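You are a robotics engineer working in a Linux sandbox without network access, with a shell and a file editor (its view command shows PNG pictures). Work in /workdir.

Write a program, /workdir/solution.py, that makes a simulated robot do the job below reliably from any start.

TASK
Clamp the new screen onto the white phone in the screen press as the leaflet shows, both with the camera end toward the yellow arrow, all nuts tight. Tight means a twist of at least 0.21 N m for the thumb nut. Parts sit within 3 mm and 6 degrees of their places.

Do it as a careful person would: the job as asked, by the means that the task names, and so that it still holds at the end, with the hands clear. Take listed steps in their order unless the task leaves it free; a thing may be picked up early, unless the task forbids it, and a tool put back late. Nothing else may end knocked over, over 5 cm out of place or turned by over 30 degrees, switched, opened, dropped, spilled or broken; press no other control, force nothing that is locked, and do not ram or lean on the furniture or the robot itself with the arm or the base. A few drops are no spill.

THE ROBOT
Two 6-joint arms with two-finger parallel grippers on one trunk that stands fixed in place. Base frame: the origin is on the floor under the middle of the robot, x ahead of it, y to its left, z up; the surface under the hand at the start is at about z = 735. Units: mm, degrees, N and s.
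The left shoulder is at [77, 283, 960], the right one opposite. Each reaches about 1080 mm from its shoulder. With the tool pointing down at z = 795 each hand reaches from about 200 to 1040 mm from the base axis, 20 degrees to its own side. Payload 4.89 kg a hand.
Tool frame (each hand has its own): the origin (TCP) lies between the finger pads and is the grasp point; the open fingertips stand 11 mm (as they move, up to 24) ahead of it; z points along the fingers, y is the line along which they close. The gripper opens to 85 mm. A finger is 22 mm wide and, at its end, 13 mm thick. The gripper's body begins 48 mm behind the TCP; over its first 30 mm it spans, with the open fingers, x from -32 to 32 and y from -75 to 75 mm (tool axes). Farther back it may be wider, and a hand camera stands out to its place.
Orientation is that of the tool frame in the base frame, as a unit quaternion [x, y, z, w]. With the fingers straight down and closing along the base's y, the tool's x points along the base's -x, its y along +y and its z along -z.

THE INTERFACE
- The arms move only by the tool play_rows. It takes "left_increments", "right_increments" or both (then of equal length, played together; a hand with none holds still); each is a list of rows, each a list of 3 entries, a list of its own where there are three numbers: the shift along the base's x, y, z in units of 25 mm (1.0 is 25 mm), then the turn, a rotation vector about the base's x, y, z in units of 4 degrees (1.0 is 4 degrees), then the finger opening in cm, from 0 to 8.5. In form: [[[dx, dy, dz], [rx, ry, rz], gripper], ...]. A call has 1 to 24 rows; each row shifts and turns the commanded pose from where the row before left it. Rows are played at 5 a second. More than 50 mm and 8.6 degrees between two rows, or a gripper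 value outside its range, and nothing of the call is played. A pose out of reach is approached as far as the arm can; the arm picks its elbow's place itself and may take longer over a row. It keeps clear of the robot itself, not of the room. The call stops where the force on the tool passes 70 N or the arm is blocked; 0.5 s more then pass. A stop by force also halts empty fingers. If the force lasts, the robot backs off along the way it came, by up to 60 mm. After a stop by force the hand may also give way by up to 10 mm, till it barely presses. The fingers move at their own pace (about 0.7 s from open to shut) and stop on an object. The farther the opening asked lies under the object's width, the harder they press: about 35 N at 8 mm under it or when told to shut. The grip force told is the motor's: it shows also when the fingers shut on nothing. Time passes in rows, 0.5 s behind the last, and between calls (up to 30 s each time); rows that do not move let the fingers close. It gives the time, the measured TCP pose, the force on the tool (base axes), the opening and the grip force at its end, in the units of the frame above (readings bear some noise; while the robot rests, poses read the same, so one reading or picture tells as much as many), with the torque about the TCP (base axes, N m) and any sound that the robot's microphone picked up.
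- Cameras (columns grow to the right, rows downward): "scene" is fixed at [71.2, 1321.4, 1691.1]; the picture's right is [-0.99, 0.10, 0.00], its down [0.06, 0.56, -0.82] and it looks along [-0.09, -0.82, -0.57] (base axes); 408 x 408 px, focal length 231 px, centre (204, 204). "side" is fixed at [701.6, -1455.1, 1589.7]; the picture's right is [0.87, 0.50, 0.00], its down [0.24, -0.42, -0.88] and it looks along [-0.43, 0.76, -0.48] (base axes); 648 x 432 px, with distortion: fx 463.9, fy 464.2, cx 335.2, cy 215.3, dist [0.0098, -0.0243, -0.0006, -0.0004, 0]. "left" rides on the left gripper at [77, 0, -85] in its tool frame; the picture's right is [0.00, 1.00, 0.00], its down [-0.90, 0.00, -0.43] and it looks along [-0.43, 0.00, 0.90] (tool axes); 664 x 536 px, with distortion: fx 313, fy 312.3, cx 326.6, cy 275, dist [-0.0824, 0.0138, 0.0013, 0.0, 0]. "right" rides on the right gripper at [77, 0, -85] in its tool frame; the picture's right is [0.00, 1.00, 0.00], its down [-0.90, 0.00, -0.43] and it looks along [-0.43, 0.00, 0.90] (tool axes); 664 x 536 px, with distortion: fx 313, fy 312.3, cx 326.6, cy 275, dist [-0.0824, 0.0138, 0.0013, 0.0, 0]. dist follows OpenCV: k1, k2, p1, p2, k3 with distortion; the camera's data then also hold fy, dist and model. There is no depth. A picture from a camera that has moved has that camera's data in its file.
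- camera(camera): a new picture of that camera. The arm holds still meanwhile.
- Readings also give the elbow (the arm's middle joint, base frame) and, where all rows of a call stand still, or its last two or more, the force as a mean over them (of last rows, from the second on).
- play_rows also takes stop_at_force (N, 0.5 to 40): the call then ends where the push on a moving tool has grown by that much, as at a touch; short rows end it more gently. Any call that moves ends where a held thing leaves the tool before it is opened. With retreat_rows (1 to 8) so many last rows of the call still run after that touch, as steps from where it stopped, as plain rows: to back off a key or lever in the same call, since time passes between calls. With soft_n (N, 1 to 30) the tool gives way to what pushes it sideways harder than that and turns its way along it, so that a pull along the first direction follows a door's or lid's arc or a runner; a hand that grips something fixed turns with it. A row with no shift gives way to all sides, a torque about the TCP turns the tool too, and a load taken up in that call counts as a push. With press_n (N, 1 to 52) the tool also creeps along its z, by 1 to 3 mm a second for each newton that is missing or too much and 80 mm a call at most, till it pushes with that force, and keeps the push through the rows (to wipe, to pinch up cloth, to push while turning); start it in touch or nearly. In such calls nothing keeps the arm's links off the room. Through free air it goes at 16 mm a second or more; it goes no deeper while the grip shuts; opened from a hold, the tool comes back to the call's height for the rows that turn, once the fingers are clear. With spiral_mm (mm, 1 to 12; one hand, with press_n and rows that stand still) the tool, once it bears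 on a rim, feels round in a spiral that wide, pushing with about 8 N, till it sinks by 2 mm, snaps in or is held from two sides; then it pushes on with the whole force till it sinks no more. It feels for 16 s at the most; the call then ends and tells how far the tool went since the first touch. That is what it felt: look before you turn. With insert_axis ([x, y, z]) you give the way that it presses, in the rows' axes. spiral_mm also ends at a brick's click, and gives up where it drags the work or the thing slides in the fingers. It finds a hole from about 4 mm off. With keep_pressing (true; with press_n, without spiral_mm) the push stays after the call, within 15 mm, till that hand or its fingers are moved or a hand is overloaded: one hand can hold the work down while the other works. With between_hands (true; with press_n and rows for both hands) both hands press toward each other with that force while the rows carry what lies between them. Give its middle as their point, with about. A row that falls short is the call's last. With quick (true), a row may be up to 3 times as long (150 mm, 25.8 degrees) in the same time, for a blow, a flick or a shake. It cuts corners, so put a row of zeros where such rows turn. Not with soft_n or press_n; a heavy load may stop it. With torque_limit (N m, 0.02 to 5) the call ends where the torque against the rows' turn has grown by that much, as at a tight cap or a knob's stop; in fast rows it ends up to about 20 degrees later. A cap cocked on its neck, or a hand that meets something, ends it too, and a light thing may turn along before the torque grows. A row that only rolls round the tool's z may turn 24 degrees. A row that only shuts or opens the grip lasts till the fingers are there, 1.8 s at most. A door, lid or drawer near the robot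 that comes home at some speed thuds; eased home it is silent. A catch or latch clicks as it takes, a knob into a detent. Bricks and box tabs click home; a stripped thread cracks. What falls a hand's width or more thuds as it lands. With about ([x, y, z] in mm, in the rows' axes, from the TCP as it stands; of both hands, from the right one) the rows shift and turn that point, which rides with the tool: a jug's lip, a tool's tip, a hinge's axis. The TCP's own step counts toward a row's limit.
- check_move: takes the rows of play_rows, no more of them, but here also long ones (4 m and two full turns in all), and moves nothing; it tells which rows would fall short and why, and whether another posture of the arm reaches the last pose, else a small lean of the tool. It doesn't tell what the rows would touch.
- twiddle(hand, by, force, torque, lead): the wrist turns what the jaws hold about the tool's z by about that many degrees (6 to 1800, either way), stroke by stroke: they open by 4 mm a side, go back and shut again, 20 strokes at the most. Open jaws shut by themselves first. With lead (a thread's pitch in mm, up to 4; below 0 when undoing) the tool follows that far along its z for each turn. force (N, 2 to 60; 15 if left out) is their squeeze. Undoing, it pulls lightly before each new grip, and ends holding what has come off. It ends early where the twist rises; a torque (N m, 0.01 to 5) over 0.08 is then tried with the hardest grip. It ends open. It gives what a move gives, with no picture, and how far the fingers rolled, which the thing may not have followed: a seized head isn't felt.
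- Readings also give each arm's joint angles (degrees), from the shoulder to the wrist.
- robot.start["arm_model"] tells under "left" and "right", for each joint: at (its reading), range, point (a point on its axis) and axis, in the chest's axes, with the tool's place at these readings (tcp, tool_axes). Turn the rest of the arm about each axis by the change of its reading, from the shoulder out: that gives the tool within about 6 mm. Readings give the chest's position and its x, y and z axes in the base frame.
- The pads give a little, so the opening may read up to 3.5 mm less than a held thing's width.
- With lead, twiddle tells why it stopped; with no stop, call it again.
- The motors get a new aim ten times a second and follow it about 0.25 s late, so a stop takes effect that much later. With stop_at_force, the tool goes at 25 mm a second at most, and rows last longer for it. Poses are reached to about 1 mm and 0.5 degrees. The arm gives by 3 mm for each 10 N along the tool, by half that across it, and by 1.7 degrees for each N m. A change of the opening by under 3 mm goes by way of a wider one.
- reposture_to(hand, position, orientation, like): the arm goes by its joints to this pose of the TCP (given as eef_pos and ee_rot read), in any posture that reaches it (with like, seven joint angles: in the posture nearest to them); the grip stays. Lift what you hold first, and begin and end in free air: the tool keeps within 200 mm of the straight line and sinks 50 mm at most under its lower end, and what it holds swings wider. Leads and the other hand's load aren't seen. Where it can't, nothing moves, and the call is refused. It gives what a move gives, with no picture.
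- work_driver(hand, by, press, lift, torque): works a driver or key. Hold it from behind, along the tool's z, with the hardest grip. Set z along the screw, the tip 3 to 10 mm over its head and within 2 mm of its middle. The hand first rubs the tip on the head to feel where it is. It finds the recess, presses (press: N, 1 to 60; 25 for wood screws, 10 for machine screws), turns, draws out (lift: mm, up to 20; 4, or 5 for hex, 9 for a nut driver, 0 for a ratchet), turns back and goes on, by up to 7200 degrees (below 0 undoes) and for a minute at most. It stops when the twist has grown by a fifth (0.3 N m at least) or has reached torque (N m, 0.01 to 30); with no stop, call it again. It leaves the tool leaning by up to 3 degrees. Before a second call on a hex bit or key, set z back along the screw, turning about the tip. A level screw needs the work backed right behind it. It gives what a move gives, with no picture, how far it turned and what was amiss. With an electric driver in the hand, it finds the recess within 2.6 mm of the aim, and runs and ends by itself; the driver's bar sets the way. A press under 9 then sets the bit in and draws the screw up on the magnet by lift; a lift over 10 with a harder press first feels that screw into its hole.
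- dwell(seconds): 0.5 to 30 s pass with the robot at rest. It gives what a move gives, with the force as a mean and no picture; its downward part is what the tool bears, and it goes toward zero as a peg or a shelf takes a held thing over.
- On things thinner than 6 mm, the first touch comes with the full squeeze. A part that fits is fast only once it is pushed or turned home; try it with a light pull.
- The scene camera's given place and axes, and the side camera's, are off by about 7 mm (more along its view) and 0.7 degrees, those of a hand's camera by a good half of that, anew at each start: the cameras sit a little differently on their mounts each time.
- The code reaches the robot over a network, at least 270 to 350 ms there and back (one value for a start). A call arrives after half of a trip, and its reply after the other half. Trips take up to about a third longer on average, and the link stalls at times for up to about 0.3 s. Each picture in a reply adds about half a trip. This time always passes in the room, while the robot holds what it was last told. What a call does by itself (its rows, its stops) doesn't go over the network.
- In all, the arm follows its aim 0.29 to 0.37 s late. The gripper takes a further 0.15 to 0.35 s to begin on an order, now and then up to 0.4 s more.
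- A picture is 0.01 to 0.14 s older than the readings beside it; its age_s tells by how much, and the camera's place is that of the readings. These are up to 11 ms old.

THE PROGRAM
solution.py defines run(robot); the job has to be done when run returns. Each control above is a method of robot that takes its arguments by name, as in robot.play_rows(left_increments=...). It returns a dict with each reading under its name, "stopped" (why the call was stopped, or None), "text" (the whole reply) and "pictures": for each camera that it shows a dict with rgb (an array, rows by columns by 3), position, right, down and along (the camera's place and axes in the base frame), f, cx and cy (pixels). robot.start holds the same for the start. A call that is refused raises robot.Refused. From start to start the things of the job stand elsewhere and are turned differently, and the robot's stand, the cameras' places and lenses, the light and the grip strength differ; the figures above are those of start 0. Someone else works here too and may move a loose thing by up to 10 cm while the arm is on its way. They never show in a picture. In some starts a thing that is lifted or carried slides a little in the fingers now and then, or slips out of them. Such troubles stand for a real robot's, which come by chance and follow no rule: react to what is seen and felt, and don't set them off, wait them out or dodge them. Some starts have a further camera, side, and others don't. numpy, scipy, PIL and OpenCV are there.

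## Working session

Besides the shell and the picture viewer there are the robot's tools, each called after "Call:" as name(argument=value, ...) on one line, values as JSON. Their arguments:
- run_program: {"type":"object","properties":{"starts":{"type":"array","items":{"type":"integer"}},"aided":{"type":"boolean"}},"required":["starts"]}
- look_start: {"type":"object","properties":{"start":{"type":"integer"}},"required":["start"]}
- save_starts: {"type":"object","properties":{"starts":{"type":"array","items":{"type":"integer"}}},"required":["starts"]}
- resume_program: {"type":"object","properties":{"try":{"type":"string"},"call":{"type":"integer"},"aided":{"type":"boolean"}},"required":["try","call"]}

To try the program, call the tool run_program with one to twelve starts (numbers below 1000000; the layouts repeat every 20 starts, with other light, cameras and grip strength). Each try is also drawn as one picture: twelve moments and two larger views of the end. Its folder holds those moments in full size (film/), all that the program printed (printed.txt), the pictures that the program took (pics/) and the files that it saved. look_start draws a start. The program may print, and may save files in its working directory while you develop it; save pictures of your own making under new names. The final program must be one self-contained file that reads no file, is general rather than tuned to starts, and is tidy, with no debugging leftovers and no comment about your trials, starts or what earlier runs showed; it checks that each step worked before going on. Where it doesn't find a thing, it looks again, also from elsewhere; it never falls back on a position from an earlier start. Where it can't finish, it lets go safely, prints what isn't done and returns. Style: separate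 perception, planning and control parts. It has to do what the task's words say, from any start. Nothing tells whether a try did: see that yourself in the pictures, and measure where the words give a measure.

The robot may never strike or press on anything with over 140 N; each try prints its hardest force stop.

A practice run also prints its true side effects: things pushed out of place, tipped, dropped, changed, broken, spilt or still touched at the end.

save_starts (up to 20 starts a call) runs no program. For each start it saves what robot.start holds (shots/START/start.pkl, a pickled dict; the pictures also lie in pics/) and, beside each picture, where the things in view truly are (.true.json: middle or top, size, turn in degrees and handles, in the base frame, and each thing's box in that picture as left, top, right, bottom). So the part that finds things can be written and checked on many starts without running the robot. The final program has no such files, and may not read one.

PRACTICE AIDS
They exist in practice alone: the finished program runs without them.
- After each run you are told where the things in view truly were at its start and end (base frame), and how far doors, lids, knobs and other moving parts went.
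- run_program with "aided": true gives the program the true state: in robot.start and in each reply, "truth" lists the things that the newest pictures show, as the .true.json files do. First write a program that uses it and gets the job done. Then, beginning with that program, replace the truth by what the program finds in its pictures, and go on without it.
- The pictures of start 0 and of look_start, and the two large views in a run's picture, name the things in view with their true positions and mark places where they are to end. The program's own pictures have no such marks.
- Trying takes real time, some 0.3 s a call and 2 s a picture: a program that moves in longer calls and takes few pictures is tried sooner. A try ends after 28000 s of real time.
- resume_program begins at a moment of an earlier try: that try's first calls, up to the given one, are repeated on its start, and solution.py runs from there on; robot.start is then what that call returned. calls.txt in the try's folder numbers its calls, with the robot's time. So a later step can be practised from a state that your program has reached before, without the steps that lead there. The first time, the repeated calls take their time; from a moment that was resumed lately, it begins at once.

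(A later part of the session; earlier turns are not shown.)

Call:
run_program(starts=[208,209,210,211,212,213,214,215,216,217,218,219], aided=false)

```text
start 208: the program ran to its end; ended at 2163 s after 772 calls; force stops 0; side effects: none; picture: runs/039_start208/film.png
truly, at the start (base frame, mm): screen press base middle [322.0, -13.0, 774.0], turned 94.0 degrees; red rubber bed middle [505.0, 178.0, 747.0], turned -89.0 degrees; white phone body middle [489.0, 96.0, 747.0], turned -87.0 degrees; new screen middle [505.0, 0.0, 745.0], turned -90.0 degrees; yellow rubber pad middle [511.0, -46.0, 748.0], turned -13.0 degrees; pressure plate middle [524.0, -200.0, 749.0], turned -128.0 degrees; cross bar middle [358.0, 149.0, 741.0], turned -173.0 degrees; cross bar middle [229.0, 219.0, 741.0], turned -6.0 degrees; rubber buffer middle [427.0, -139.0, 743.0], turned -145.0 degrees; rubber buffer middle [235.0, 119.0, 743.0], turned 8.0 degrees; rubber buffer middle [311.0, 195.0, 743.0], turned 129.0 degrees; rubber buffer middle [494.0, 234.0, 743.0], turned -63.0 degrees; thumb nut middle [249.0, -119.0, 744.0], turned -28.0 degrees; thumb nut middle [393.0, -210.0, 744.0], turned 69.0 degrees; thumb nut middle [317.0, -211.0, 744.0], turned -16.0 degrees; thumb nut middle [343.0, -140.0, 744.0], turned 87.0 degrees
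truly, at the end (base frame, mm): screen press base middle [322.0, -13.0, 774.0], turned 94.0 degrees; red rubber bed middle [322.0, -13.0, 753.0], turned -86.0 degrees; white phone body middle [322.0, -13.0, 757.0], turned 94.0 degrees; new screen middle [322.0, -13.0, 761.0], turned 94.0 degrees; yellow rubber pad middle [322.0, -13.0, 765.0], turned -87.0 degrees; pressure plate middle [322.0, -13.0, 772.0], turned -86.0 degrees; cross bar middle [286.0, -16.0, 781.0], turned -176.0 degrees; cross bar middle [358.0, -10.0, 781.0], turned 3.0 degrees; rubber buffer middle [289.0, -61.0, 791.0], turned -158.0 degrees; rubber buffer middle [284.0, 31.0, 791.0], turned -47.0 degrees; rubber buffer middle [355.0, 35.0, 792.0], turned 100.0 degrees; rubber buffer middle [361.0, -56.0, 791.0], turned -162.0 degrees; thumb nut middle [361.0, -56.0, 804.0], turned -127.0 degrees; thumb nut middle [283.0, 31.0, 804.0], turned -150.0 degrees; thumb nut middle [355.0, 36.0, 805.0], turned -13.0 degrees; thumb nut middle [289.0, -61.0, 804.0], turned -71.0 degrees
Setback with the phone: the phone slipped out of the fingers
Setback with the phone: the phone slipped out of the fingers
Setback with the yellow pad: the yellow pad slipped out of the fingers
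Setback with the cross bar: the cross bar slipped out of the fingers
The screen is clamped onto the phone and all four nuts are tight.

start 209: the program ran to its end; ended at 1714 s after 556 calls; force stops 0; side effects: none; picture: runs/039_start209/film.png
truly, at the start (base frame, mm): screen press base middle [377.0, 50.0, 774.0], turned -90.0 degrees; red rubber bed middle [555.0, 230.0, 747.0], turned -90.0 degrees; white phone body middle [581.0, 151.0, 747.0], turned -90.0 degrees; new screen middle [555.0, 50.0, 745.0], turned -90.0 degrees; yellow rubber pad middle [545.0, -5.0, 748.0], turned 45.0 degrees; pressure plate middle [534.0, -120.0, 749.0], turned -90.0 degrees; cross bar middle [367.0, 286.0, 741.0], turned 85.0 degrees; cross bar middle [371.0, 227.0, 741.0], turned -78.0 degrees; rubber buffer middle [319.0, -117.0, 743.0], turned -33.0 degrees; rubber buffer middle [465.0, 157.0, 743.0], turned 180.0 degrees; rubber buffer middle [469.0, 244.0, 743.0], turned 14.0 degrees; rubber buffer middle [374.0, 165.0, 743.0], turned -78.0 degrees; thumb nut middle [650.0, -108.0, 743.0], turned 84.0 degrees; thumb nut middle [382.0, -135.0, 744.0], turned 33.0 degrees; thumb nut middle [392.0, -67.0, 744.0], turned -113.0 degrees; thumb nut middle [343.0, -66.0, 744.0], turned -86.0 degrees
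truly, at the end (base frame, mm): screen press base middle [377.0, 51.0, 774.0], turned -90.0 degrees; red rubber bed middle [377.0, 50.0, 753.0], turned -90.0 degrees; white phone body middle [377.0, 50.0, 757.0], turned -90.0 degrees; new screen middle [377.0, 51.0, 761.0], turned -90.0 degrees; yellow rubber pad middle [377.0, 50.0, 765.0], turned 90.0 degrees; pressure plate middle [377.0, 51.0, 772.0], turned -90.0 degrees; cross bar middle [342.0, 50.0, 781.0], turned 0.0 degrees; cross bar middle [413.0, 51.0, 781.0], turned 180.0 degrees; rubber buffer middle [341.0, 4.0, 792.0], turned -37.0 degrees; rubber buffer middle [341.0, 96.0, 791.0], turned 155.0 degrees; rubber buffer middle [413.0, 5.0, 791.0], turned -24.0 degrees; rubber buffer middle [413.0, 97.0, 791.0], turned -77.0 degrees; thumb nut middle [341.0, 97.0, 804.0], turned -106.0 degrees; thumb nut middle [413.0, 4.0, 804.0], turned -27.0 degrees; thumb nut middle [413.0, 96.0, 804.0], turned 124.0 degrees; thumb nut middle [341.0, 5.0, 805.0], turned -99.0 degrees
Setback with the yellow pad: the yellow pad is not seen in the fingers
The screen is clamped onto the phone and all four nuts are tight.

start 210: the program ran to its end; ended at 1683 s after 539 calls; force stops 0; side effects: none; picture: runs/039_start210/film.png
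truly, at the start (base frame, mm): screen press base middle [412.0, -8.0, 774.0], turned -89.0 degrees; red rubber bed middle [405.0, 222.0, 747.0], turned -3.0 degrees; white phone body middle [544.0, 120.0, 745.0], turned 92.0 degrees; new screen middle [605.0, 0.0, 745.0], turned -90.0 degrees; yellow rubber pad middle [606.0, -17.0, 748.0], turned 104.0 degrees; pressure plate middle [662.0, -244.0, 745.0], turned 27.0 degrees; cross bar middle [424.0, 218.0, 741.0], turned -85.0 degrees; cross bar middle [637.0, 216.0, 741.0], turned -132.0 degrees; rubber buffer middle [327.0, 110.0, 743.0], turned -126.0 degrees; rubber buffer middle [694.0, 65.0, 743.0], turned -145.0 degrees; rubber buffer middle [424.0, 117.0, 743.0], turned -118.0 degrees; thumb nut middle [513.0, -131.0, 744.0], turned -6.0 degrees; thumb nut middle [398.0, -130.0, 744.0], turned 98.0 degrees; thumb nut middle [592.0, -129.0, 744.0], turned 42.0 degrees; thumb nut middle [483.0, -191.0, 744.0], turned -111.0 degrees; address label middle [473.0, -335.0, 810.0], turned -90.0 degrees
truly, at the end (base frame, mm): screen press base middle [412.0, -8.0, 774.0], turned -89.0 degrees; red rubber bed middle [412.0, -8.0, 753.0], turned -89.0 degrees; white phone body middle [412.0, -8.0, 757.0], turned -89.0 degrees; new screen middle [412.0, -8.0, 761.0], turned -89.0 degrees; yellow rubber pad middle [412.0, -8.0, 765.0], turned 91.0 degrees; pressure plate middle [411.0, -8.0, 772.0], turned 91.0 degrees; cross bar middle [448.0, -7.0, 781.0], turned 1.0 degrees; cross bar middle [375.0, -8.0, 781.0], turned 1.0 degrees; rubber buffer middle [376.0, -55.0, 792.0], turned -80.0 degrees; rubber buffer middle [375.0, 37.0, 791.0], turned -82.0 degrees; rubber buffer middle [446.0, 39.0, 791.0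], turned -133.0 degrees; thumb nut middle [376.0, -54.0, 805.0], turned -14.0 degrees; thumb nut middle [447.0, 39.0, 804.0], turned -53.0 degrees; thumb nut middle [375.0, 38.0, 804.0], turned -29.0 degrees; thumb nut middle [448.0, -53.0, 804.0], turned -172.0 degrees; smartphone frame middle [-128.0, -1035.0, 755.0], turned -180.0 degrees
The screen is clamped onto the phone and all four nuts are tight.

start 211: the program ran to its end; ended at 1842 s after 611 calls; force stops 0; side effects: none; picture: runs/039_start211/film.png
truly, at the start (base frame, mm): screen press base middle [339.0, 34.0, 774.0], turned -77.0 degrees; red rubber bed middle [316.0, 172.0, 748.0], turned -79.0 degrees; white phone body middle [521.0, 145.0, 747.0], turned -116.0 degrees; new screen middle [530.0, -2.0, 745.0], turned 78.0 degrees; yellow rubber pad middle [520.0, -31.0, 748.0], turned -141.0 degrees; pressure plate middle [499.0, -161.0, 749.0], turned 108.0 degrees; cross bar middle [325.0, 215.0, 741.0], turned -90.0 degrees; cross bar middle [325.0, 163.0, 741.0], turned -90.0 degrees; rubber buffer middle [227.0, 252.0, 743.0], turned -176.0 degrees; rubber buffer middle [219.0, 151.0, 743.0], turned -93.0 degrees; rubber buffer middle [211.0, 109.0, 743.0], turned -47.0 degrees; rubber buffer middle [416.0, 209.0, 743.0], turned 50.0 degrees; thumb nut middle [394.0, -92.0, 744.0], turned 14.0 degrees; thumb nut middle [331.0, -113.0, 744.0], turned 120.0 degrees; thumb nut middle [366.0, -178.0, 744.0], turned 101.0 degrees; thumb nut middle [269.0, -217.0, 744.0], turned 39.0 degrees
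truly, at the end (base frame, mm): screen press base middle [338.0, 35.0, 774.0], turned -77.0 degrees; red rubber bed middle [338.0, 35.0, 753.0], turned -77.0 degrees; white phone body middle [338.0, 35.0, 757.0], turned -77.0 degrees; new screen middle [338.0, 35.0, 761.0], turned -77.0 degrees; yellow rubber pad middle [338.0, 35.0, 765.0], turned -76.0 degrees; pressure plate middle [338.0, 36.0, 772.0], turned 103.0 degrees; cross bar middle [302.0, 28.0, 781.0], turned -167.0 degrees; cross bar middle [373.0, 44.0, 781.0], turned -167.0 degrees; rubber buffer middle [291.0, 72.0, 791.0], turned 118.0 degrees; rubber buffer middle [313.0, -18.0, 791.0], turned -156.0 degrees; rubber buffer middle [383.0, -1.0, 791.0], turned -96.0 degrees; rubber buffer middle [362.0, 88.0, 791.0], turned 34.0 degrees; thumb nut middle [313.0, -18.0, 804.0], turned 25.0 degrees; thumb nut middle [383.0, -1.0, 804.0], turned -7.0 degrees; thumb nut middle [292.0, 72.0, 804.0], turned -90.0 degrees; brown mailer right front ear middle [271.0, -772.0, 738.0], turned to -0.0 degrees (shut 90.0, open 0.0)
truly, parts that move: brown mailer right front ear turns from 90 (shut) to 0 (open) degrees: -0 at the start, -0 to -0 on the way, -0 at the end
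Setback with the thumb nut: the thumb nut slipped out of the fingers
The screen is clamped onto the phone and all four nuts are tight.

start 212: the program ran to its end; ended at 1712 s after 560 calls; force stops 0; side effects: none; picture: runs/039_start212/film.png
truly, at the start (base frame, mm): screen press base middle [427.0, 0.0, 774.0], turned -90.0 degrees; red rubber bed middle [418.0, 218.0, 746.0], turned -158.0 degrees; white phone body middle [624.0, 135.0, 746.0], turned 70.0 degrees; new screen middle [605.0, 0.0, 745.0], turned -90.0 degrees; yellow rubber pad middle [596.0, -63.0, 748.0], turned -62.0 degrees; pressure plate middle [515.0, -175.0, 746.0], turned -83.0 degrees; cross bar middle [413.0, 199.0, 741.0], turned -90.0 degrees; cross bar middle [412.0, 147.0, 741.0], turned -90.0 degrees; rubber buffer middle [351.0, 96.0, 743.0], turned -85.0 degrees; rubber buffer middle [312.0, 146.0, 743.0], turned 36.0 degrees; rubber buffer middle [508.0, 185.0, 743.0], turned -87.0 degrees; rubber buffer middle [609.0, 210.0, 743.0], turned -100.0 degrees; thumb nut middle [355.0, -162.0, 744.0], turned -180.0 degrees; thumb nut middle [403.0, -127.0, 744.0], turned -168.0 degrees; thumb nut middle [652.0, -232.0, 744.0], turned -16.0 degrees; thumb nut middle [347.0, -231.0, 744.0], turned -46.0 degrees
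truly, at the end (base frame, mm): screen press base middle [427.0, 0.0, 774.0], turned -90.0 degrees; red rubber bed middle [427.0, 0.0, 753.0], turned 90.0 degrees; white phone body middle [427.0, 0.0, 757.0], turned -90.0 degrees; new screen middle [427.0, 0.0, 761.0], turned -90.0 degrees; yellow rubber pad middle [427.0, 0.0, 765.0], turned -90.0 degrees; pressure plate middle [426.0, 0.0, 772.0], turned -90.0 degrees; cross bar middle [390.0, 1.0, 781.0], turned 0.0 degrees; cross bar middle [463.0, 1.0, 781.0], turned 0.0 degrees; rubber buffer middle [462.0, -47.0, 791.0], turned 169.0 degrees; rubber buffer middle [391.0, 46.0, 791.0], turned 94.0 degrees; rubber buffer middle [463.0, 45.0, 791.0], turned -103.0 degrees; rubber buffer middle [391.0, -46.0, 792.0], turned -86.0 degrees; thumb nut middle [391.0, -46.0, 805.0], turned -141.0 degrees; thumb nut middle [463.0, 46.0, 804.0], turned 65.0 degrees; thumb nut middle [391.0, 46.0, 804.0], turned -99.0 degrees; thumb nut middle [463.0, -46.0, 804.0], turned -104.0 degrees
The screen is clamped onto the phone and all four nuts are tight.

start 213: the program ran to its end; ended at 1558 s after 477 calls; force stops 0; side effects: none; picture: runs/039_start213/film.png
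truly, at the start (base frame, mm): screen press base middle [390.0, -42.0, 774.0], turned -91.0 degrees; red rubber bed middle [502.0, 155.0, 744.0], turned -60.0 degrees; white phone body middle [555.0, 40.0, 747.0], turned -90.0 degrees; new screen middle [555.0, -50.0, 745.0], turned -90.0 degrees; yellow rubber pad middle [574.0, -120.0, 746.0], turned 87.0 degrees; pressure plate middle [572.0, -243.0, 749.0], turned 63.0 degrees; cross bar middle [375.0, 165.0, 741.0], turned -90.0 degrees; cross bar middle [354.0, 96.0, 741.0], turned -86.0 degrees; rubber buffer middle [257.0, 72.0, 742.0], turned 145.0 degrees; rubber buffer middle [292.0, 156.0, 743.0], turned 172.0 degrees; rubber buffer middle [304.0, -194.0, 743.0], turned 6.0 degrees; rubber buffer middle [443.0, 62.0, 743.0], turned 17.0 degrees; thumb nut middle [316.0, -146.0, 744.0], turned 15.0 degrees; thumb nut middle [372.0, -231.0, 744.0], turned -38.0 degrees; thumb nut middle [428.0, -153.0, 744.0], turned -17.0 degrees; thumb nut middle [446.0, -206.0, 744.0], turned -102.0 degrees
truly, at the end (base frame, mm): screen press base middle [389.0, -42.0, 774.0], turned -92.0 degrees; red rubber bed middle [389.0, -42.0, 753.0], turned -92.0 degrees; white phone body middle [389.0, -42.0, 757.0], turned -92.0 degrees; new screen middle [389.0, -42.0, 761.0], turned -92.0 degrees; yellow rubber pad middle [389.0, -42.0, 765.0], turned 88.0 degrees; pressure plate middle [389.0, -42.0, 772.0], turned 88.0 degrees; cross bar middle [353.0, -41.0, 781.0], turned -1.0 degrees; cross bar middle [425.0, -42.0, 781.0], turned -1.0 degrees; rubber buffer middle [355.0, 5.0, 791.0], turned -169.0 degrees; rubber buffer middle [423.0, -89.0, 791.0], turned -160.0 degrees; rubber buffer middle [352.0, -87.0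, 792.0], turned 20.0 degrees; rubber buffer middle [426.0, 3.0, 791.0], turned 15.0 degrees; thumb nut middle [352.0, -87.0, 805.0], turned 2.0 degrees; thumb nut middle [424.0, -89.0, 804.0], turned 57.0 degrees; thumb nut middle [354.0, 5.0, 804.0], turned -169.0 degrees; thumb nut middle [426.0, 3.0, 804.0], turned 82.0 degrees
The screen is clamped onto the phone and all four nuts are tight.

start 214: the program ran to its end; ended at 1666 s after 533 calls; force stops 0; side effects: none; picture: runs/039_start214/film.png
truly, at the start (base frame, mm): screen press base middle [332.0, -9.0, 774.0], turned -87.0 degrees; red rubber bed middle [402.0, 180.0, 744.0], turned -136.0 degrees; white phone body middle [531.0, 36.0, 749.0], turned 174.0 degrees; new screen middle [505.0, 0.0, 745.0], turned -90.0 degrees; yellow rubber pad middle [505.0, -82.0, 747.0], turned -90.0 degrees; pressure plate middle [569.0, -251.0, 745.0], turned 5.0 degrees; cross bar middle [382.0, 234.0, 741.0], turned 92.0 degrees; cross bar middle [275.0, 119.0, 741.0], turned -73.0 degrees; rubber buffer middle [253.0, 173.0, 743.0], turned 180.0 degrees; rubber buffer middle [276.0, 209.0, 743.0], turned -103.0 degrees; rubber buffer middle [590.0, 190.0, 743.0], turned 63.0 degrees; rubber buffer middle [320.0, -135.0, 743.0], turned 162.0 degrees; thumb nut middle [500.0, -222.0, 744.0], turned 45.0 degrees; thumb nut middle [348.0, -185.0, 744.0], turned 63.0 degrees; thumb nut middle [489.0, -163.0, 744.0], turned -5.0 degrees; thumb nut middle [407.0, -122.0, 744.0], turned -109.0 degrees
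truly, at the end (base frame, mm): screen press base middle [332.0, -9.0, 774.0], turned -87.0 degrees; red rubber bed middle [332.0, -8.0, 753.0], turned -87.0 degrees; white phone body middle [332.0, -8.0, 757.0], turned -87.0 degrees; new screen middle [332.0, -8.0, 761.0], turned -87.0 degrees; yellow rubber pad middle [332.0, -9.0, 765.0], turned -87.0 degrees; pressure plate middle [331.0, -9.0, 772.0], turned 93.0 degrees; cross bar middle [296.0, -11.0, 781.0], turned 3.0 degrees; cross bar middle [368.0, -7.0, 781.0], turned -177.0 degrees; rubber buffer middle [370.0, -52.0, 791.0], turned 150.0 degrees; rubber buffer middle [298.0, -57.0, 792.0], turned -101.0 degrees; rubber buffer middle [293.0, 35.0, 791.0], turned 36.0 degrees; rubber buffer middle [365.0, 40.0, 791.0], turned 163.0 degrees; thumb nut middle [293.0, 35.0, 804.0], turned -108.0 degrees; thumb nut middle [298.0, -57.0, 805.0], turned 52.0 degrees; thumb nut middle [370.0, -53.0, 804.0], turned 179.0 degrees; thumb nut middle [365.0, 39.0, 804.0], turned 140.0 degrees
Setback with the phone: the phone slipped out of the fingers
The screen is clamped onto the phone and all four nuts are tight.

start 215: the program ran to its end; ended at 1567 s after 487 calls; force stops 0; side effects: none; picture: runs/039_start215/film.png
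truly, at the start (base frame, mm): screen press base middle [327.0, 0.0, 774.0], turned -90.0 degrees; red rubber bed middle [495.0, 185.0, 747.0], turned -88.0 degrees; white phone body middle [547.0, 55.0, 748.0], turned 79.0 degrees; new screen middle [505.0, 0.0, 745.0], turned -90.0 degrees; yellow rubber pad middle [535.0, -67.0, 745.0], turned -96.0 degrees; pressure plate middle [524.0, -163.0, 749.0], turned -81.0 degrees; cross bar middle [323.0, 109.0, 741.0], turned -78.0 degrees; cross bar middle [349.0, 175.0, 741.0], turned -79.0 degrees; rubber buffer middle [451.0, 104.0, 743.0], turned -141.0 degrees; rubber buffer middle [253.0, -92.0, 743.0], turned 78.0 degrees; rubber buffer middle [260.0, 177.0, 743.0], turned -104.0 degrees; rubber buffer middle [593.0, 124.0, 743.0], turned -179.0 degrees; thumb nut middle [320.0, -110.0, 744.0], turned 50.0 degrees; thumb nut middle [330.0, -208.0, 744.0], turned 38.0 degrees; thumb nut middle [409.0, -207.0, 744.0], turned -7.0 degrees; thumb nut middle [394.0, -145.0, 744.0], turned 95.0 degrees
truly, at the end (base frame, mm): screen press base middle [327.0, 0.0, 774.0], turned -90.0 degrees; red rubber bed middle [327.0, 0.0, 753.0], turned -90.0 degrees; white phone body middle [327.0, 0.0, 757.0], turned -90.0 degrees; new screen middle [327.0, 0.0, 761.0], turned -90.0 degrees; yellow rubber pad middle [326.0, 0.0, 765.0], turned -90.0 degrees; pressure plate middle [327.0, 0.0, 772.0], turned -90.0 degrees; cross bar middle [362.0, 1.0, 781.0], turned 0.0 degrees; cross bar middle [291.0, -1.0, 781.0], turned 0.0 degrees; rubber buffer middle [291.0, -45.0, 792.0], turned -71.0 degrees; rubber buffer middle [362.0, -45.0, 791.0], turned 72.0 degrees; rubber buffer middle [362.0, 46.0, 791.0], turned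 -74.0 degrees; rubber buffer middle [290.0, 46.0, 791.0], turned -112.0 degrees; thumb nut middle [363.0, 46.0, 804.0], turned -97.0 degrees; thumb nut middle [363.0, -46.0, 804.0], turned -66.0 degrees; thumb nut middle [291.0, 46.0, 804.0], turned 163.0 degrees; thumb nut middle [291.0, -46.0, 805.0], turned 128.0 degrees
The screen is clamped onto the phone and all four nuts are tight.

start 216: the program ran to its end; ended at 1591 s after 476 calls; force stops 0; side effects: none; picture: runs/039_start216/film.png
truly, at the start (base frame, mm): screen press base middle [370.0, -37.0, 774.0], turned -86.0 degrees; red rubber bed middle [543.0, 122.0, 747.0], turned -91.0 degrees; white phone body middle [568.0, -26.0, 748.0], turned 59.0 degrees; new screen middle [549.0, -57.0, 745.0], turned -95.0 degrees; yellow rubber pad middle [555.0, -140.0, 747.0], turned -90.0 degrees; pressure plate middle [570.0, -249.0, 749.0], turned -71.0 degrees; cross bar middle [414.0, 197.0, 741.0], turned -52.0 degrees; cross bar middle [308.0, 177.0, 741.0], turned 22.0 degrees; rubber buffer middle [507.0, 64.0, 743.0], turned 130.0 degrees; rubber buffer middle [321.0, 92.0, 743.0], turned -140.0 degrees; rubber buffer middle [427.0, 110.0, 743.0], turned -35.0 degrees; rubber buffer middle [600.0, 184.0, 743.0], turned 72.0 degrees; thumb nut middle [345.0, -152.0, 744.0], turned -106.0 degrees; thumb nut middle [392.0, -206.0, 744.0], turned 154.0 degrees; thumb nut middle [284.0, -180.0, 744.0], turned -88.0 degrees; thumb nut middle [339.0, -226.0, 744.0], turned -4.0 degrees
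truly, at the end (base frame, mm): screen press base middle [369.0, -36.0, 774.0], turned -86.0 degrees; red rubber bed middle [370.0, -37.0, 753.0], turned -86.0 degrees; white phone body middle [369.0, -37.0, 757.0], turned -86.0 degrees; new screen middle [369.0, -37.0, 761.0], turned -86.0 degrees; yellow rubber pad middle [369.0, -37.0, 765.0], turned -86.0 degrees; pressure plate middle [369.0, -36.0, 772.0], turned -86.0 degrees; cross bar middle [405.0, -33.0, 781.0], turned 5.0 degrees; cross bar middle [333.0, -39.0, 781.0], turned 5.0 degrees; rubber buffer middle [408.0, -79.0, 791.0], turned -154.0 degrees; rubber buffer middle [401.0, 12.0, 791.0], turned -154.0 degrees; rubber buffer middle [337.0, -85.0, 792.0], turned -47.0 degrees; rubber buffer middle [330.0, 6.0, 791.0], turned 76.0 degrees; thumb nut middle [409.0, -79.0, 804.0], turned -104.0 degrees; brown mailer right front ear middle [321.0, -822.0, 738.0], turned to -0.0 degrees (shut 90.0, open 0.0); mended green phone middle [350.0, -1010.0, 743.0], turned -90.0 degrees; brown mailer front wall middle [320.0, -710.0, 738.0], turned to 0.0 degrees (shut 90.0, open 0.0)
truly, parts that move: brown mailer right front ear turns from 90 (shut) to 0 (open) degrees: -0 at the start, -0 to -0 on the way, -0 at the end; brown mailer front wall turns from 90 (shut) to 0 (open) degrees: 0 at the start, 0 to 0 on the way, 0 at the end
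The screen is clamped onto the phone and all four nuts are tight.

start 217: the program ran to its end; ended at 1682 s after 599 calls; force stops 0; side effects: none; picture: runs/039_start217/film.png
truly, at the start (base frame, mm): screen press base middle [321.0, 3.0, 774.0], turned -87.0 degrees; red rubber bed middle [505.0, 180.0, 747.0], turned -90.0 degrees; white phone body middle [499.0, 100.0, 747.0], turned -88.0 degrees; new screen middle [505.0, 0.0, 745.0], turned -90.0 degrees; yellow rubber pad middle [481.0, -62.0, 748.0], turned 149.0 degrees; pressure plate middle [498.0, -190.0, 749.0], turned -82.0 degrees; cross bar middle [317.0, 238.0, 741.0], turned -62.0 degrees; cross bar middle [325.0, 163.0, 741.0], turned -90.0 degrees; rubber buffer middle [315.0, 118.0, 743.0], turned 1.0 degrees; rubber buffer middle [275.0, 121.0, 743.0], turned -176.0 degrees; rubber buffer middle [497.0, 254.0, 742.0], turned 151.0 degrees; thumb nut middle [270.0, -108.0, 744.0], turned 1.0 degrees; thumb nut middle [340.0, -160.0, 744.0], turned 8.0 degrees; thumb nut middle [393.0, -166.0, 744.0], turned -158.0 degrees; leaflet middle [747.0, -68.0, 868.0], turned -95.0 degrees; black tray middle [535.0, 396.0, 746.0], turned -90.0 degrees
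truly, at the end (base frame, mm): screen press base middle [321.0, 3.0, 774.0], turned -87.0 degrees; red rubber bed middle [321.0, 2.0, 753.0], turned -87.0 degrees; white phone body middle [320.0, 3.0, 757.0], turned -87.0 degrees; new screen middle [320.0, 3.0, 761.0], turned -87.0 degrees; yellow rubber pad middle [321.0, 3.0, 765.0], turned 93.0 degrees; pressure plate middle [320.0, 3.0, 772.0], turned -87.0 degrees; cross bar middle [285.0, 2.0, 781.0], turned 3.0 degrees; cross bar middle [356.0, 4.0, 781.0], turned 3.0 degrees; rubber buffer middle [287.0, -45.0, 792.0], turned 11.0 degrees; rubber buffer middle [353.0, 50.0, 791.0], turned -157.0 degrees; rubber buffer middle [358.0, -41.0, 791.0], turned 111.0 degrees; thumb nut middle [354.0, 51.0, 804.0], turned -106.0 degrees; thumb nut middle [359.0, -41.0, 804.0], turned -64.0 degrees; thumb nut middle [287.0, -45.0, 805.0], turned -121.0 degrees; brown mailer right front ear middle [271.0, -772.0, 738.0], turned to -0.0 degrees (shut 90.0, open 0.0); mended green phone middle [300.0, -960.0, 743.0], turned -90.0 degrees
truly, parts that move: brown mailer right front ear turns from 90 (shut) to 0 (open) degrees: -0 at the start, -0 to -0 on the way, -0 at the end
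The screen is clamped onto the phone and all four nuts are tight.

start 218: the program ran to its end; ended at 1638 s after 487 calls; force stops 0; side effects: none; picture: runs/039_start218/film.png
truly, at the start (base frame, mm): screen press base middle [325.0, 58.0, 774.0], turned 92.0 degrees; red rubber bed middle [493.0, 270.0, 745.0], turned -91.0 degrees; white phone body middle [560.0, 166.0, 745.0], turned -78.0 degrees; new screen middle [523.0, 99.0, 742.0], turned -88.0 degrees; yellow rubber pad middle [582.0, -128.0, 739.0], turned -15.0 degrees; pressure plate middle [354.0, -105.0, 742.0], turned -105.0 degrees; cross bar middle [394.0, 261.0, 741.0], turned -92.0 degrees; cross bar middle [331.0, 212.0, 741.0], turned -90.0 degrees; rubber buffer middle [538.0, -12.0, 743.0], turned -171.0 degrees; rubber buffer middle [590.0, 274.0, 743.0], turned -171.0 degrees; rubber buffer middle [440.0, 197.0, 743.0], turned -66.0 degrees; thumb nut middle [250.0, -62.0, 744.0], turned -132.0 degrees; thumb nut middle [344.0, -182.0, 744.0], turned 101.0 degrees; thumb nut middle [224.0, -202.0, 744.0], turned 134.0 degrees; thumb nut middle [471.0, -178.0, 744.0], turned -164.0 degrees; address label middle [373.0, -285.0, 810.0], turned -90.0 degrees
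truly, at the end (base frame, mm): screen press base middle [324.0, 58.0, 774.0], turned 93.0 degrees; red rubber bed middle [325.0, 58.0, 753.0], turned -87.0 degrees; white phone body middle [324.0, 58.0, 757.0], turned 93.0 degrees; new screen middle [325.0, 58.0, 761.0], turned 93.0 degrees; yellow rubber pad middle [325.0, 58.0, 765.0], turned 93.0 degrees; pressure plate middle [325.0, 58.0, 772.0], turned -87.0 degrees; cross bar middle [360.0, 59.0, 781.0], turned -177.0 degrees; cross bar middle [288.0, 56.0, 781.0], turned -177.0 degrees; rubber buffer middle [291.0, 10.0, 791.0], turned -73.0 degrees; rubber buffer middle [286.0, 102.0, 791.0], turned -155.0 degrees; rubber buffer middle [362.0, 14.0, 791.0], turned 174.0 degrees; rubber buffer middle [357.0, 105.0, 791.0], turned -79.0 degrees; thumb nut middle [358.0, 106.0, 804.0], turned -176.0 degrees; thumb nut middle [291.0, 10.0, 804.0], turned -55.0 degrees; thumb nut middle [363.0, 14.0, 804.0], turned 149.0 degrees; thumb nut middle [286.0, 102.0, 804.0], turned 107.0 degrees
The screen is clamped onto the phone and all four nuts are tight.

start 219: the program ran to its end; ended at 1939 s after 664 calls; force stops 0; side effects: none; picture: runs/039_start219/film.png
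truly, at the start (base frame, mm): screen press base middle [627.0, 0.0, 774.0], turned -90.0 degrees; red rubber bed middle [781.0, 150.0, 745.0], turned -102.0 degrees; white phone body middle [757.0, 8.0, 749.0], turned 179.0 degrees; new screen middle [805.0, 11.0, 745.0], turned -90.0 degrees; yellow rubber pad middle [830.0, -59.0, 748.0], turned 1.0 degrees; pressure plate middle [798.0, -176.0, 749.0], turned -90.0 degrees; cross bar middle [634.0, 227.0, 741.0], turned -69.0 degrees; cross bar middle [625.0, 163.0, 741.0], turned -90.0 degrees; rubber buffer middle [556.0, 121.0, 743.0], turned -151.0 degrees; rubber buffer middle [602.0, 99.0, 743.0], turned -93.0 degrees; rubber buffer middle [503.0, -67.0, 742.0], turned -70.0 degrees; rubber buffer middle [509.0, 149.0, 743.0], turned -60.0 degrees; thumb nut middle [581.0, -171.0, 744.0], turned -36.0 degrees; thumb nut middle [680.0, -180.0, 744.0], turned 90.0 degrees; thumb nut middle [644.0, -135.0, 744.0], turned -88.0 degrees; thumb nut middle [534.0, -233.0, 744.0], turned -71.0 degrees
truly, at the end (base frame, mm): screen press base middle [627.0, 0.0, 774.0], turned -90.0 degrees; red rubber bed middle [627.0, 0.0, 753.0], turned -90.0 degrees; white phone body middle [627.0, 0.0, 757.0], turned -90.0 degrees; new screen middle [627.0, 0.0, 761.0], turned -90.0 degrees; yellow rubber pad middle [627.0, 1.0, 765.0], turned 90.0 degrees; pressure plate middle [627.0, 0.0, 772.0], turned -90.0 degrees; cross bar middle [591.0, 1.0, 781.0], turned 0.0 degrees; cross bar middle [662.0, 1.0, 781.0], turned 0.0 degrees; rubber buffer middle [591.0, -46.0, 792.0], turned -151.0 degrees; rubber buffer middle [662.0, 47.0, 791.0], turned -80.0 degrees; rubber buffer middle [663.0, -45.0, 791.0], turned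 -40.0 degrees; rubber buffer middle [591.0, 46.0, 791.0], turned -14.0 degrees; thumb nut middle [663.0, -46.0, 804.0], turned -103.0 degrees; thumb nut middle [591.0, -46.0, 805.0], turned 91.0 degrees; thumb nut middle [663.0, 46.0, 804.0], turned 135.0 degrees; thumb nut middle [591.0, 46.0, 804.0], turned 143.0 degrees
Setback with the red bed: the left arm fell short of its goal
Setback with the red bed: the fingers did not get down beside the red bed
The screen is clamped onto the phone and all four nuts are tight.
```

```bash
cd /workdir; cat dev/endsheet.py; python dev/endsheet.py 039; ls runs/039_start216 runs/039_start216/film; ls runs/039_start216/pics | tail -4; tail -12 runs/039_start216/calls.txt | cut -c1-260
```

```text
import sys,glob,cv2,numpy as np
run=sys.argv[1];tiles=[]
for d in sorted(glob.glob(f'/workdir/runs/{run}_start*'),key=lambda d:int(d.split('start')[-1])):
    f=sorted(glob.glob(d+'/pics/*.png'),key=lambda f:int(f.split('/')[-1].split('_')[0]))[-1]
    im=cv2.imread(f)[20:420,100:560];im=cv2.resize(im,(400,348));cv2.putText(im,d.split('start')[-1],(5,22),0,.7,(255,255,255),2);tiles.append(im)
while len(tiles)%4: tiles.append(np.zeros_like(tiles[0]))
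cv2.imwrite('/tmp/a.png',np.vstack([np.hstack(tiles[i:i+4]) for i in range(0,len(tiles),4)]))
runs/039_start216:
calls.txt
film
film.png
pics
printed.txt
solution.py

runs/039_start216/film:
00_0s.png
01_36s.png
02_91s.png
03_138s.png
04_199s.png
05_284s.png
06_401s.png
07_558s.png
08_947s.png
09_1154s.png
10_1366s.png
11_1591s.png
522_right.json
522_right.png
529_right.json
529_right.png
465 1552.1 s play_rows
466 1552.5 s camera
467 1553.5 s check_move
468 1555.3 s play_rows
469 1558.1 s play_rows
470 1561.2 s play_rows
471 1576.3 s twiddle
472 1578.4 s play_rows
473 1578.8 s camera
474 1581.2 s play_rows
475 1587.1 s play_rows
476 1590.9 s play_rows
```

View /tmp/a.png

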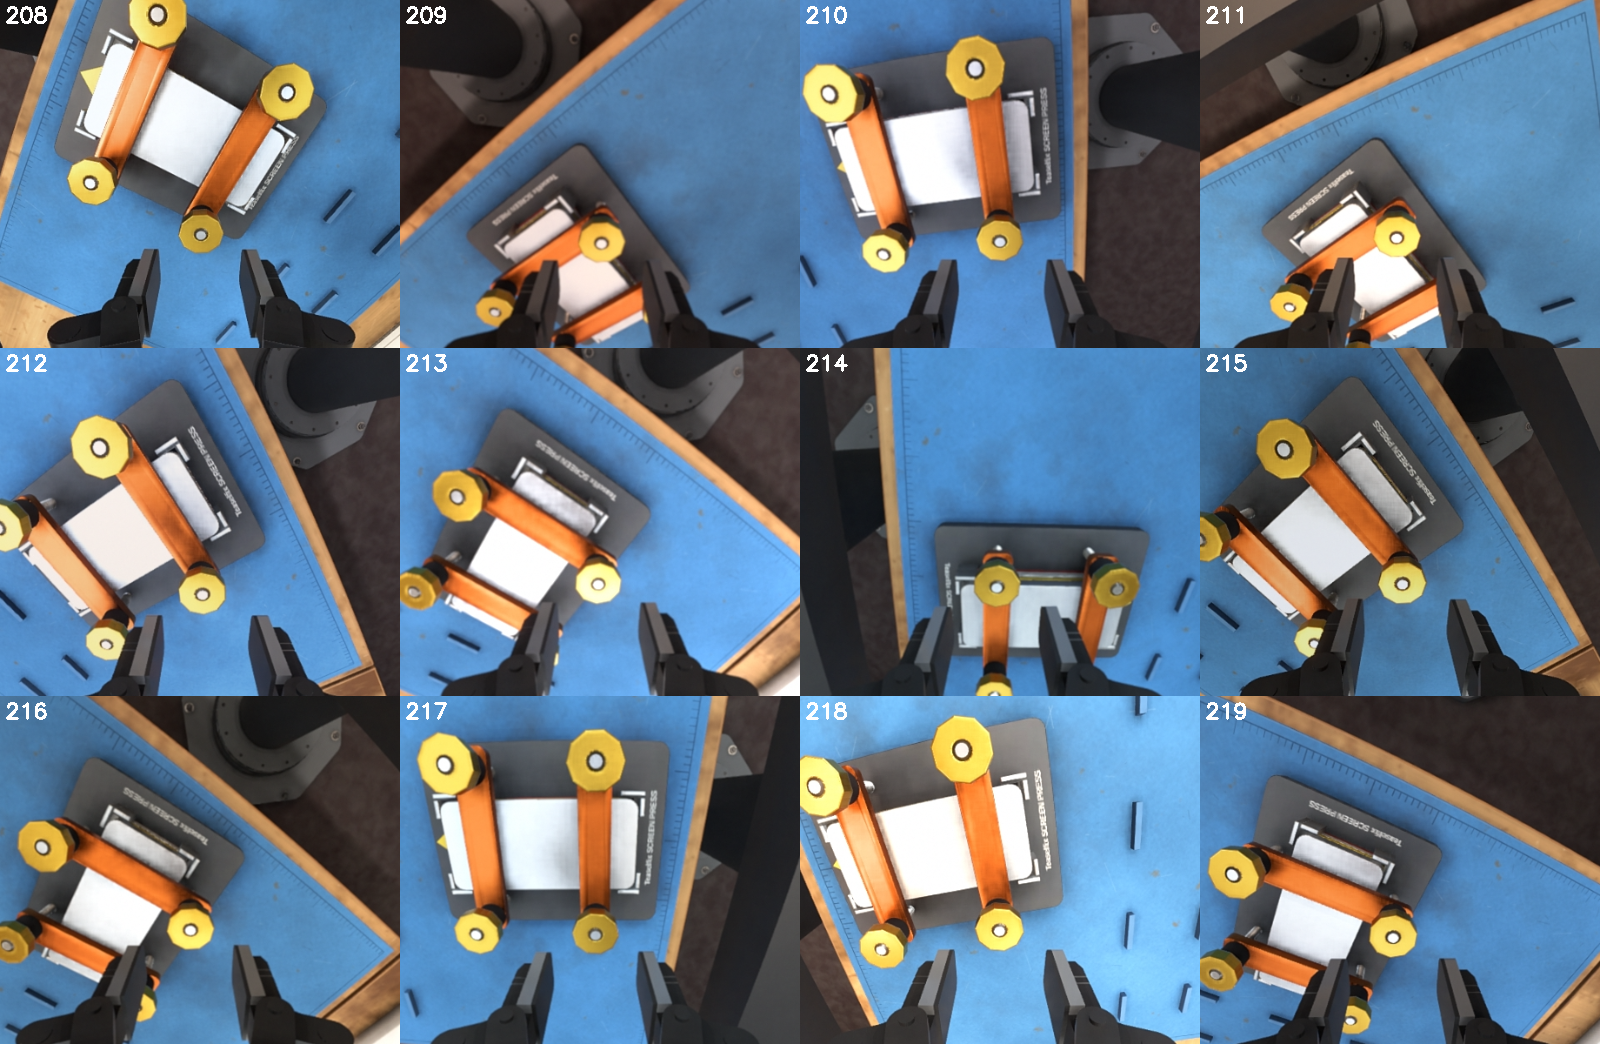

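```bash
cd /workdir; python - <<'E'
import glob,cv2,numpy as np
rows=[]
for s in (211,210,217,216):
    fs=sorted(glob.glob(f'runs/039_start{s}/pics/*.png'),key=lambda f:int(f.split('/')[-1].split('_')[0]))[-8::2]
    t=[]
    for f in fs:
        im=cv2.resize(cv2.imread(f)[20:420,100:560],(400,348));cv2.putText(im,f'{s} '+f.split('/')[-1][:-4],(5,22),0,.7,(255,255,255),2);t.append(im)
    rows.append(np.hstack(t))
cv2.imwrite('/tmp/b.png',np.vstack(rows))
E
cmp solution.py runs/039_start219/solution.py && echo "solution.py is the version that ran"
```

```text
solution.py is the version that ran
```

View /tmp/b.png

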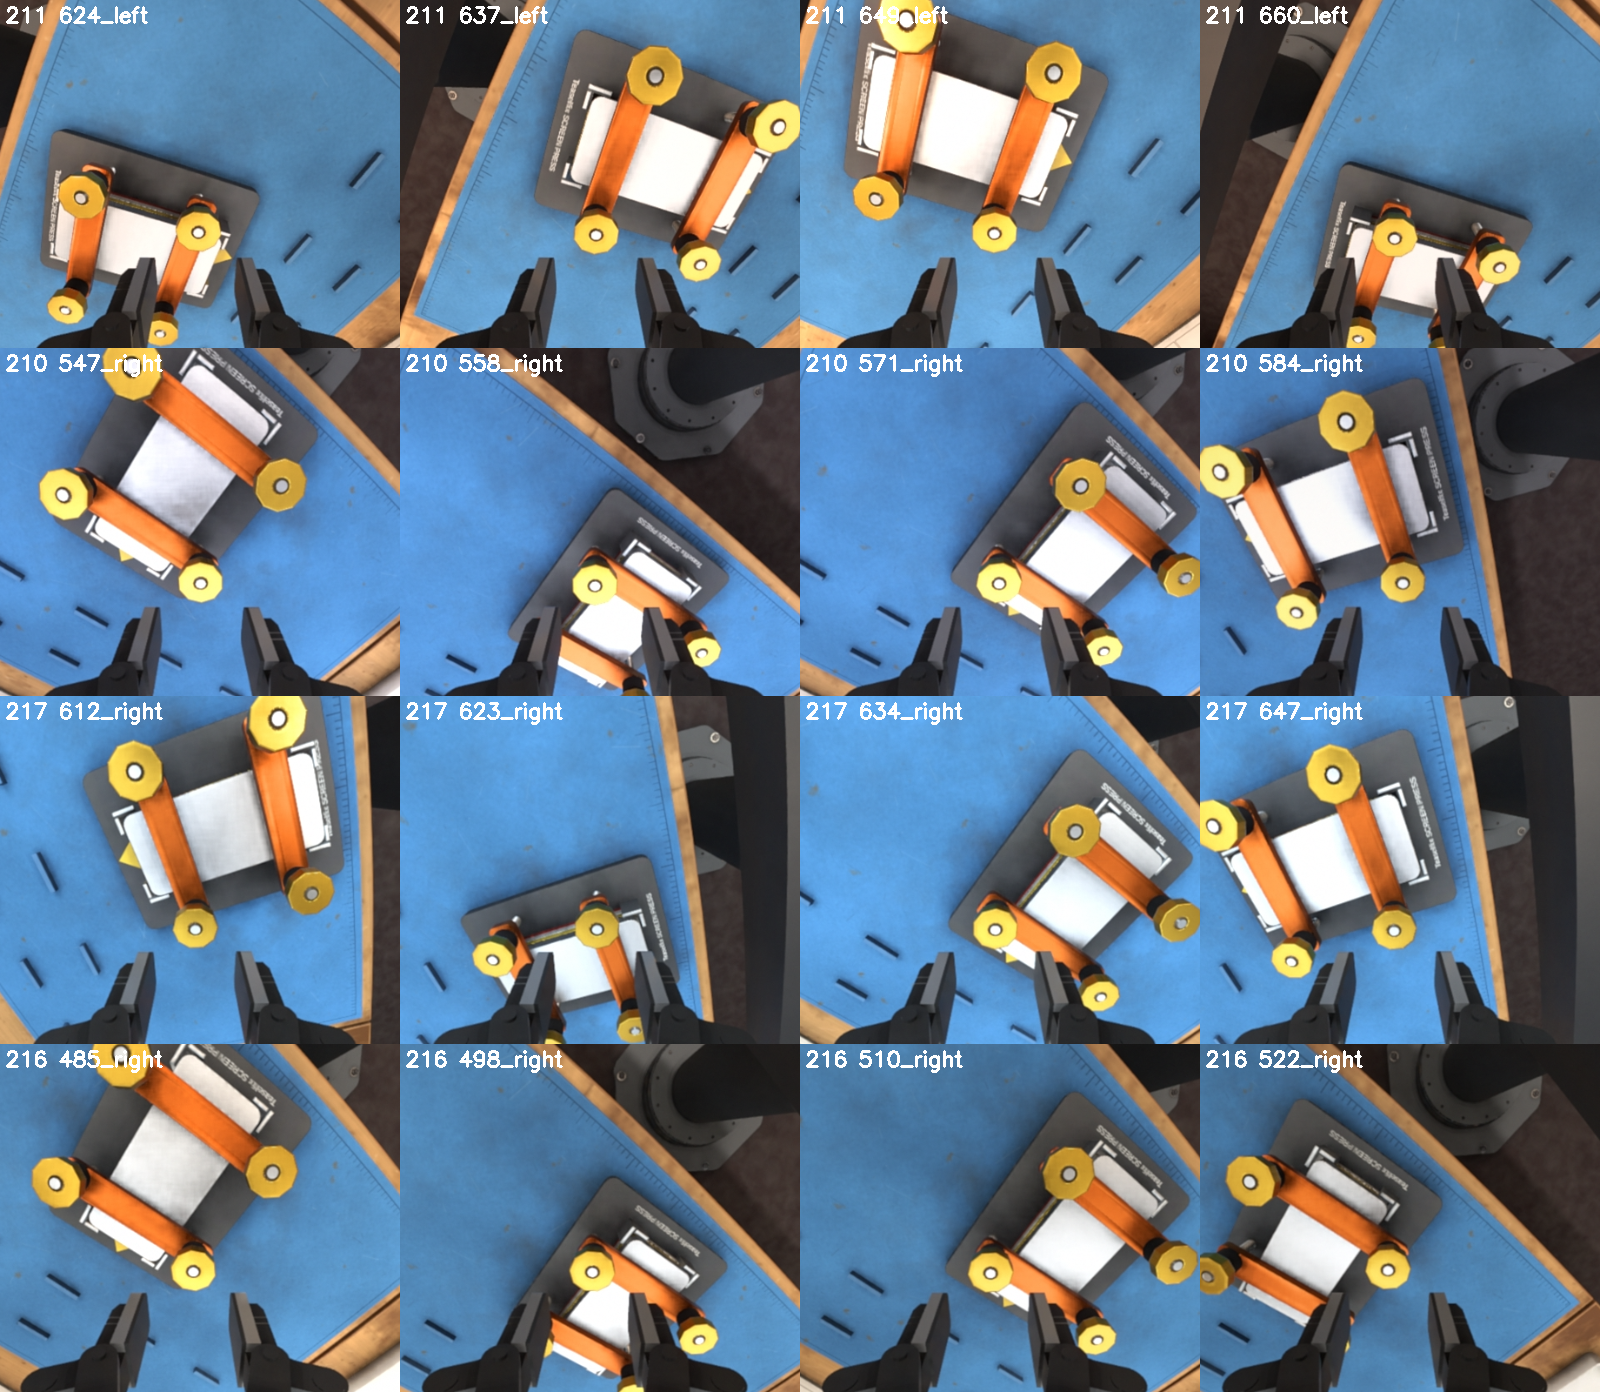

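View /workdir/runs/039_start211/film.png

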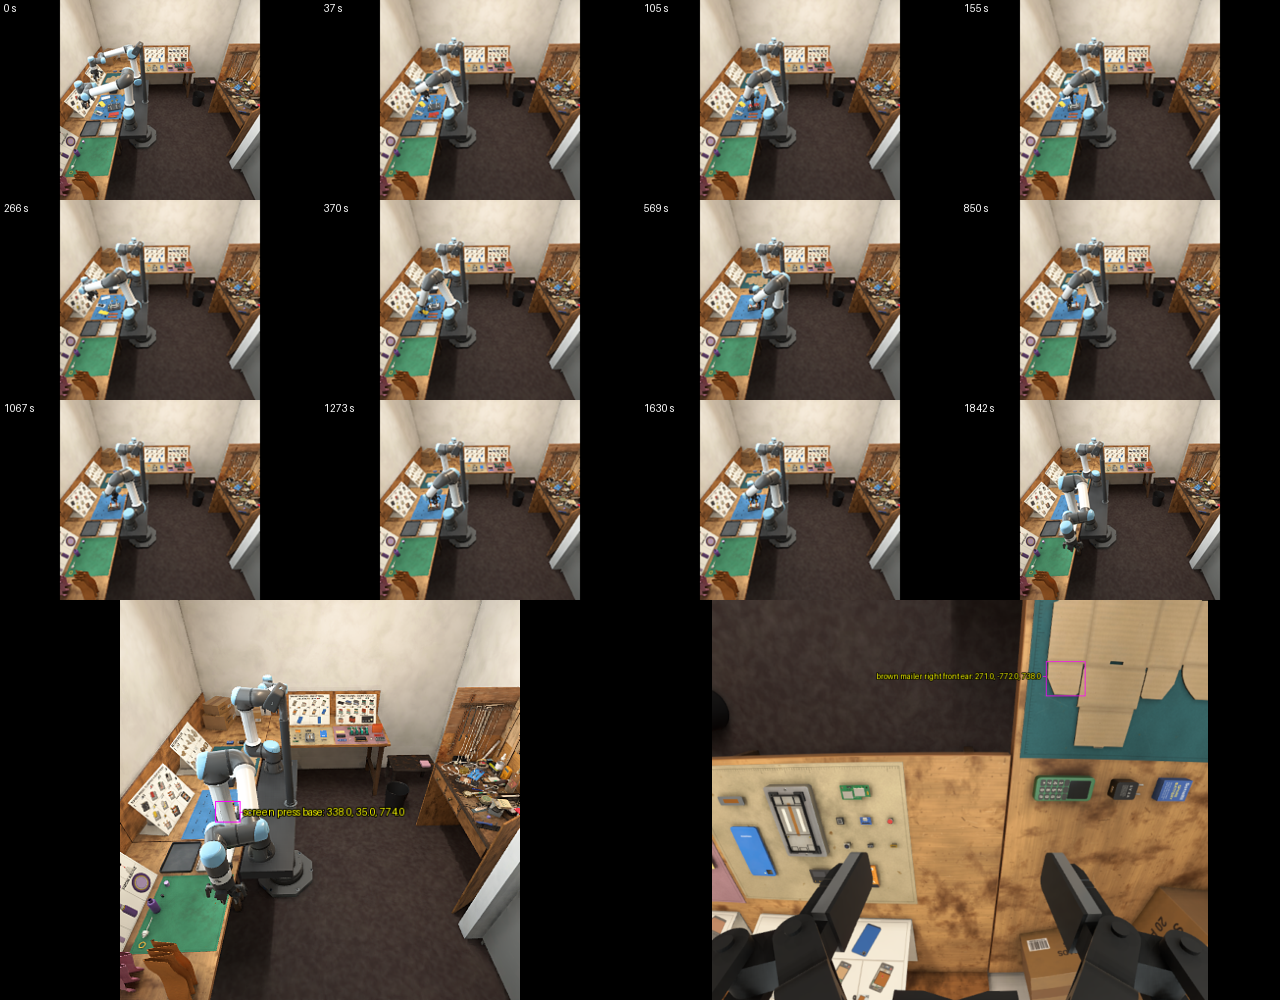

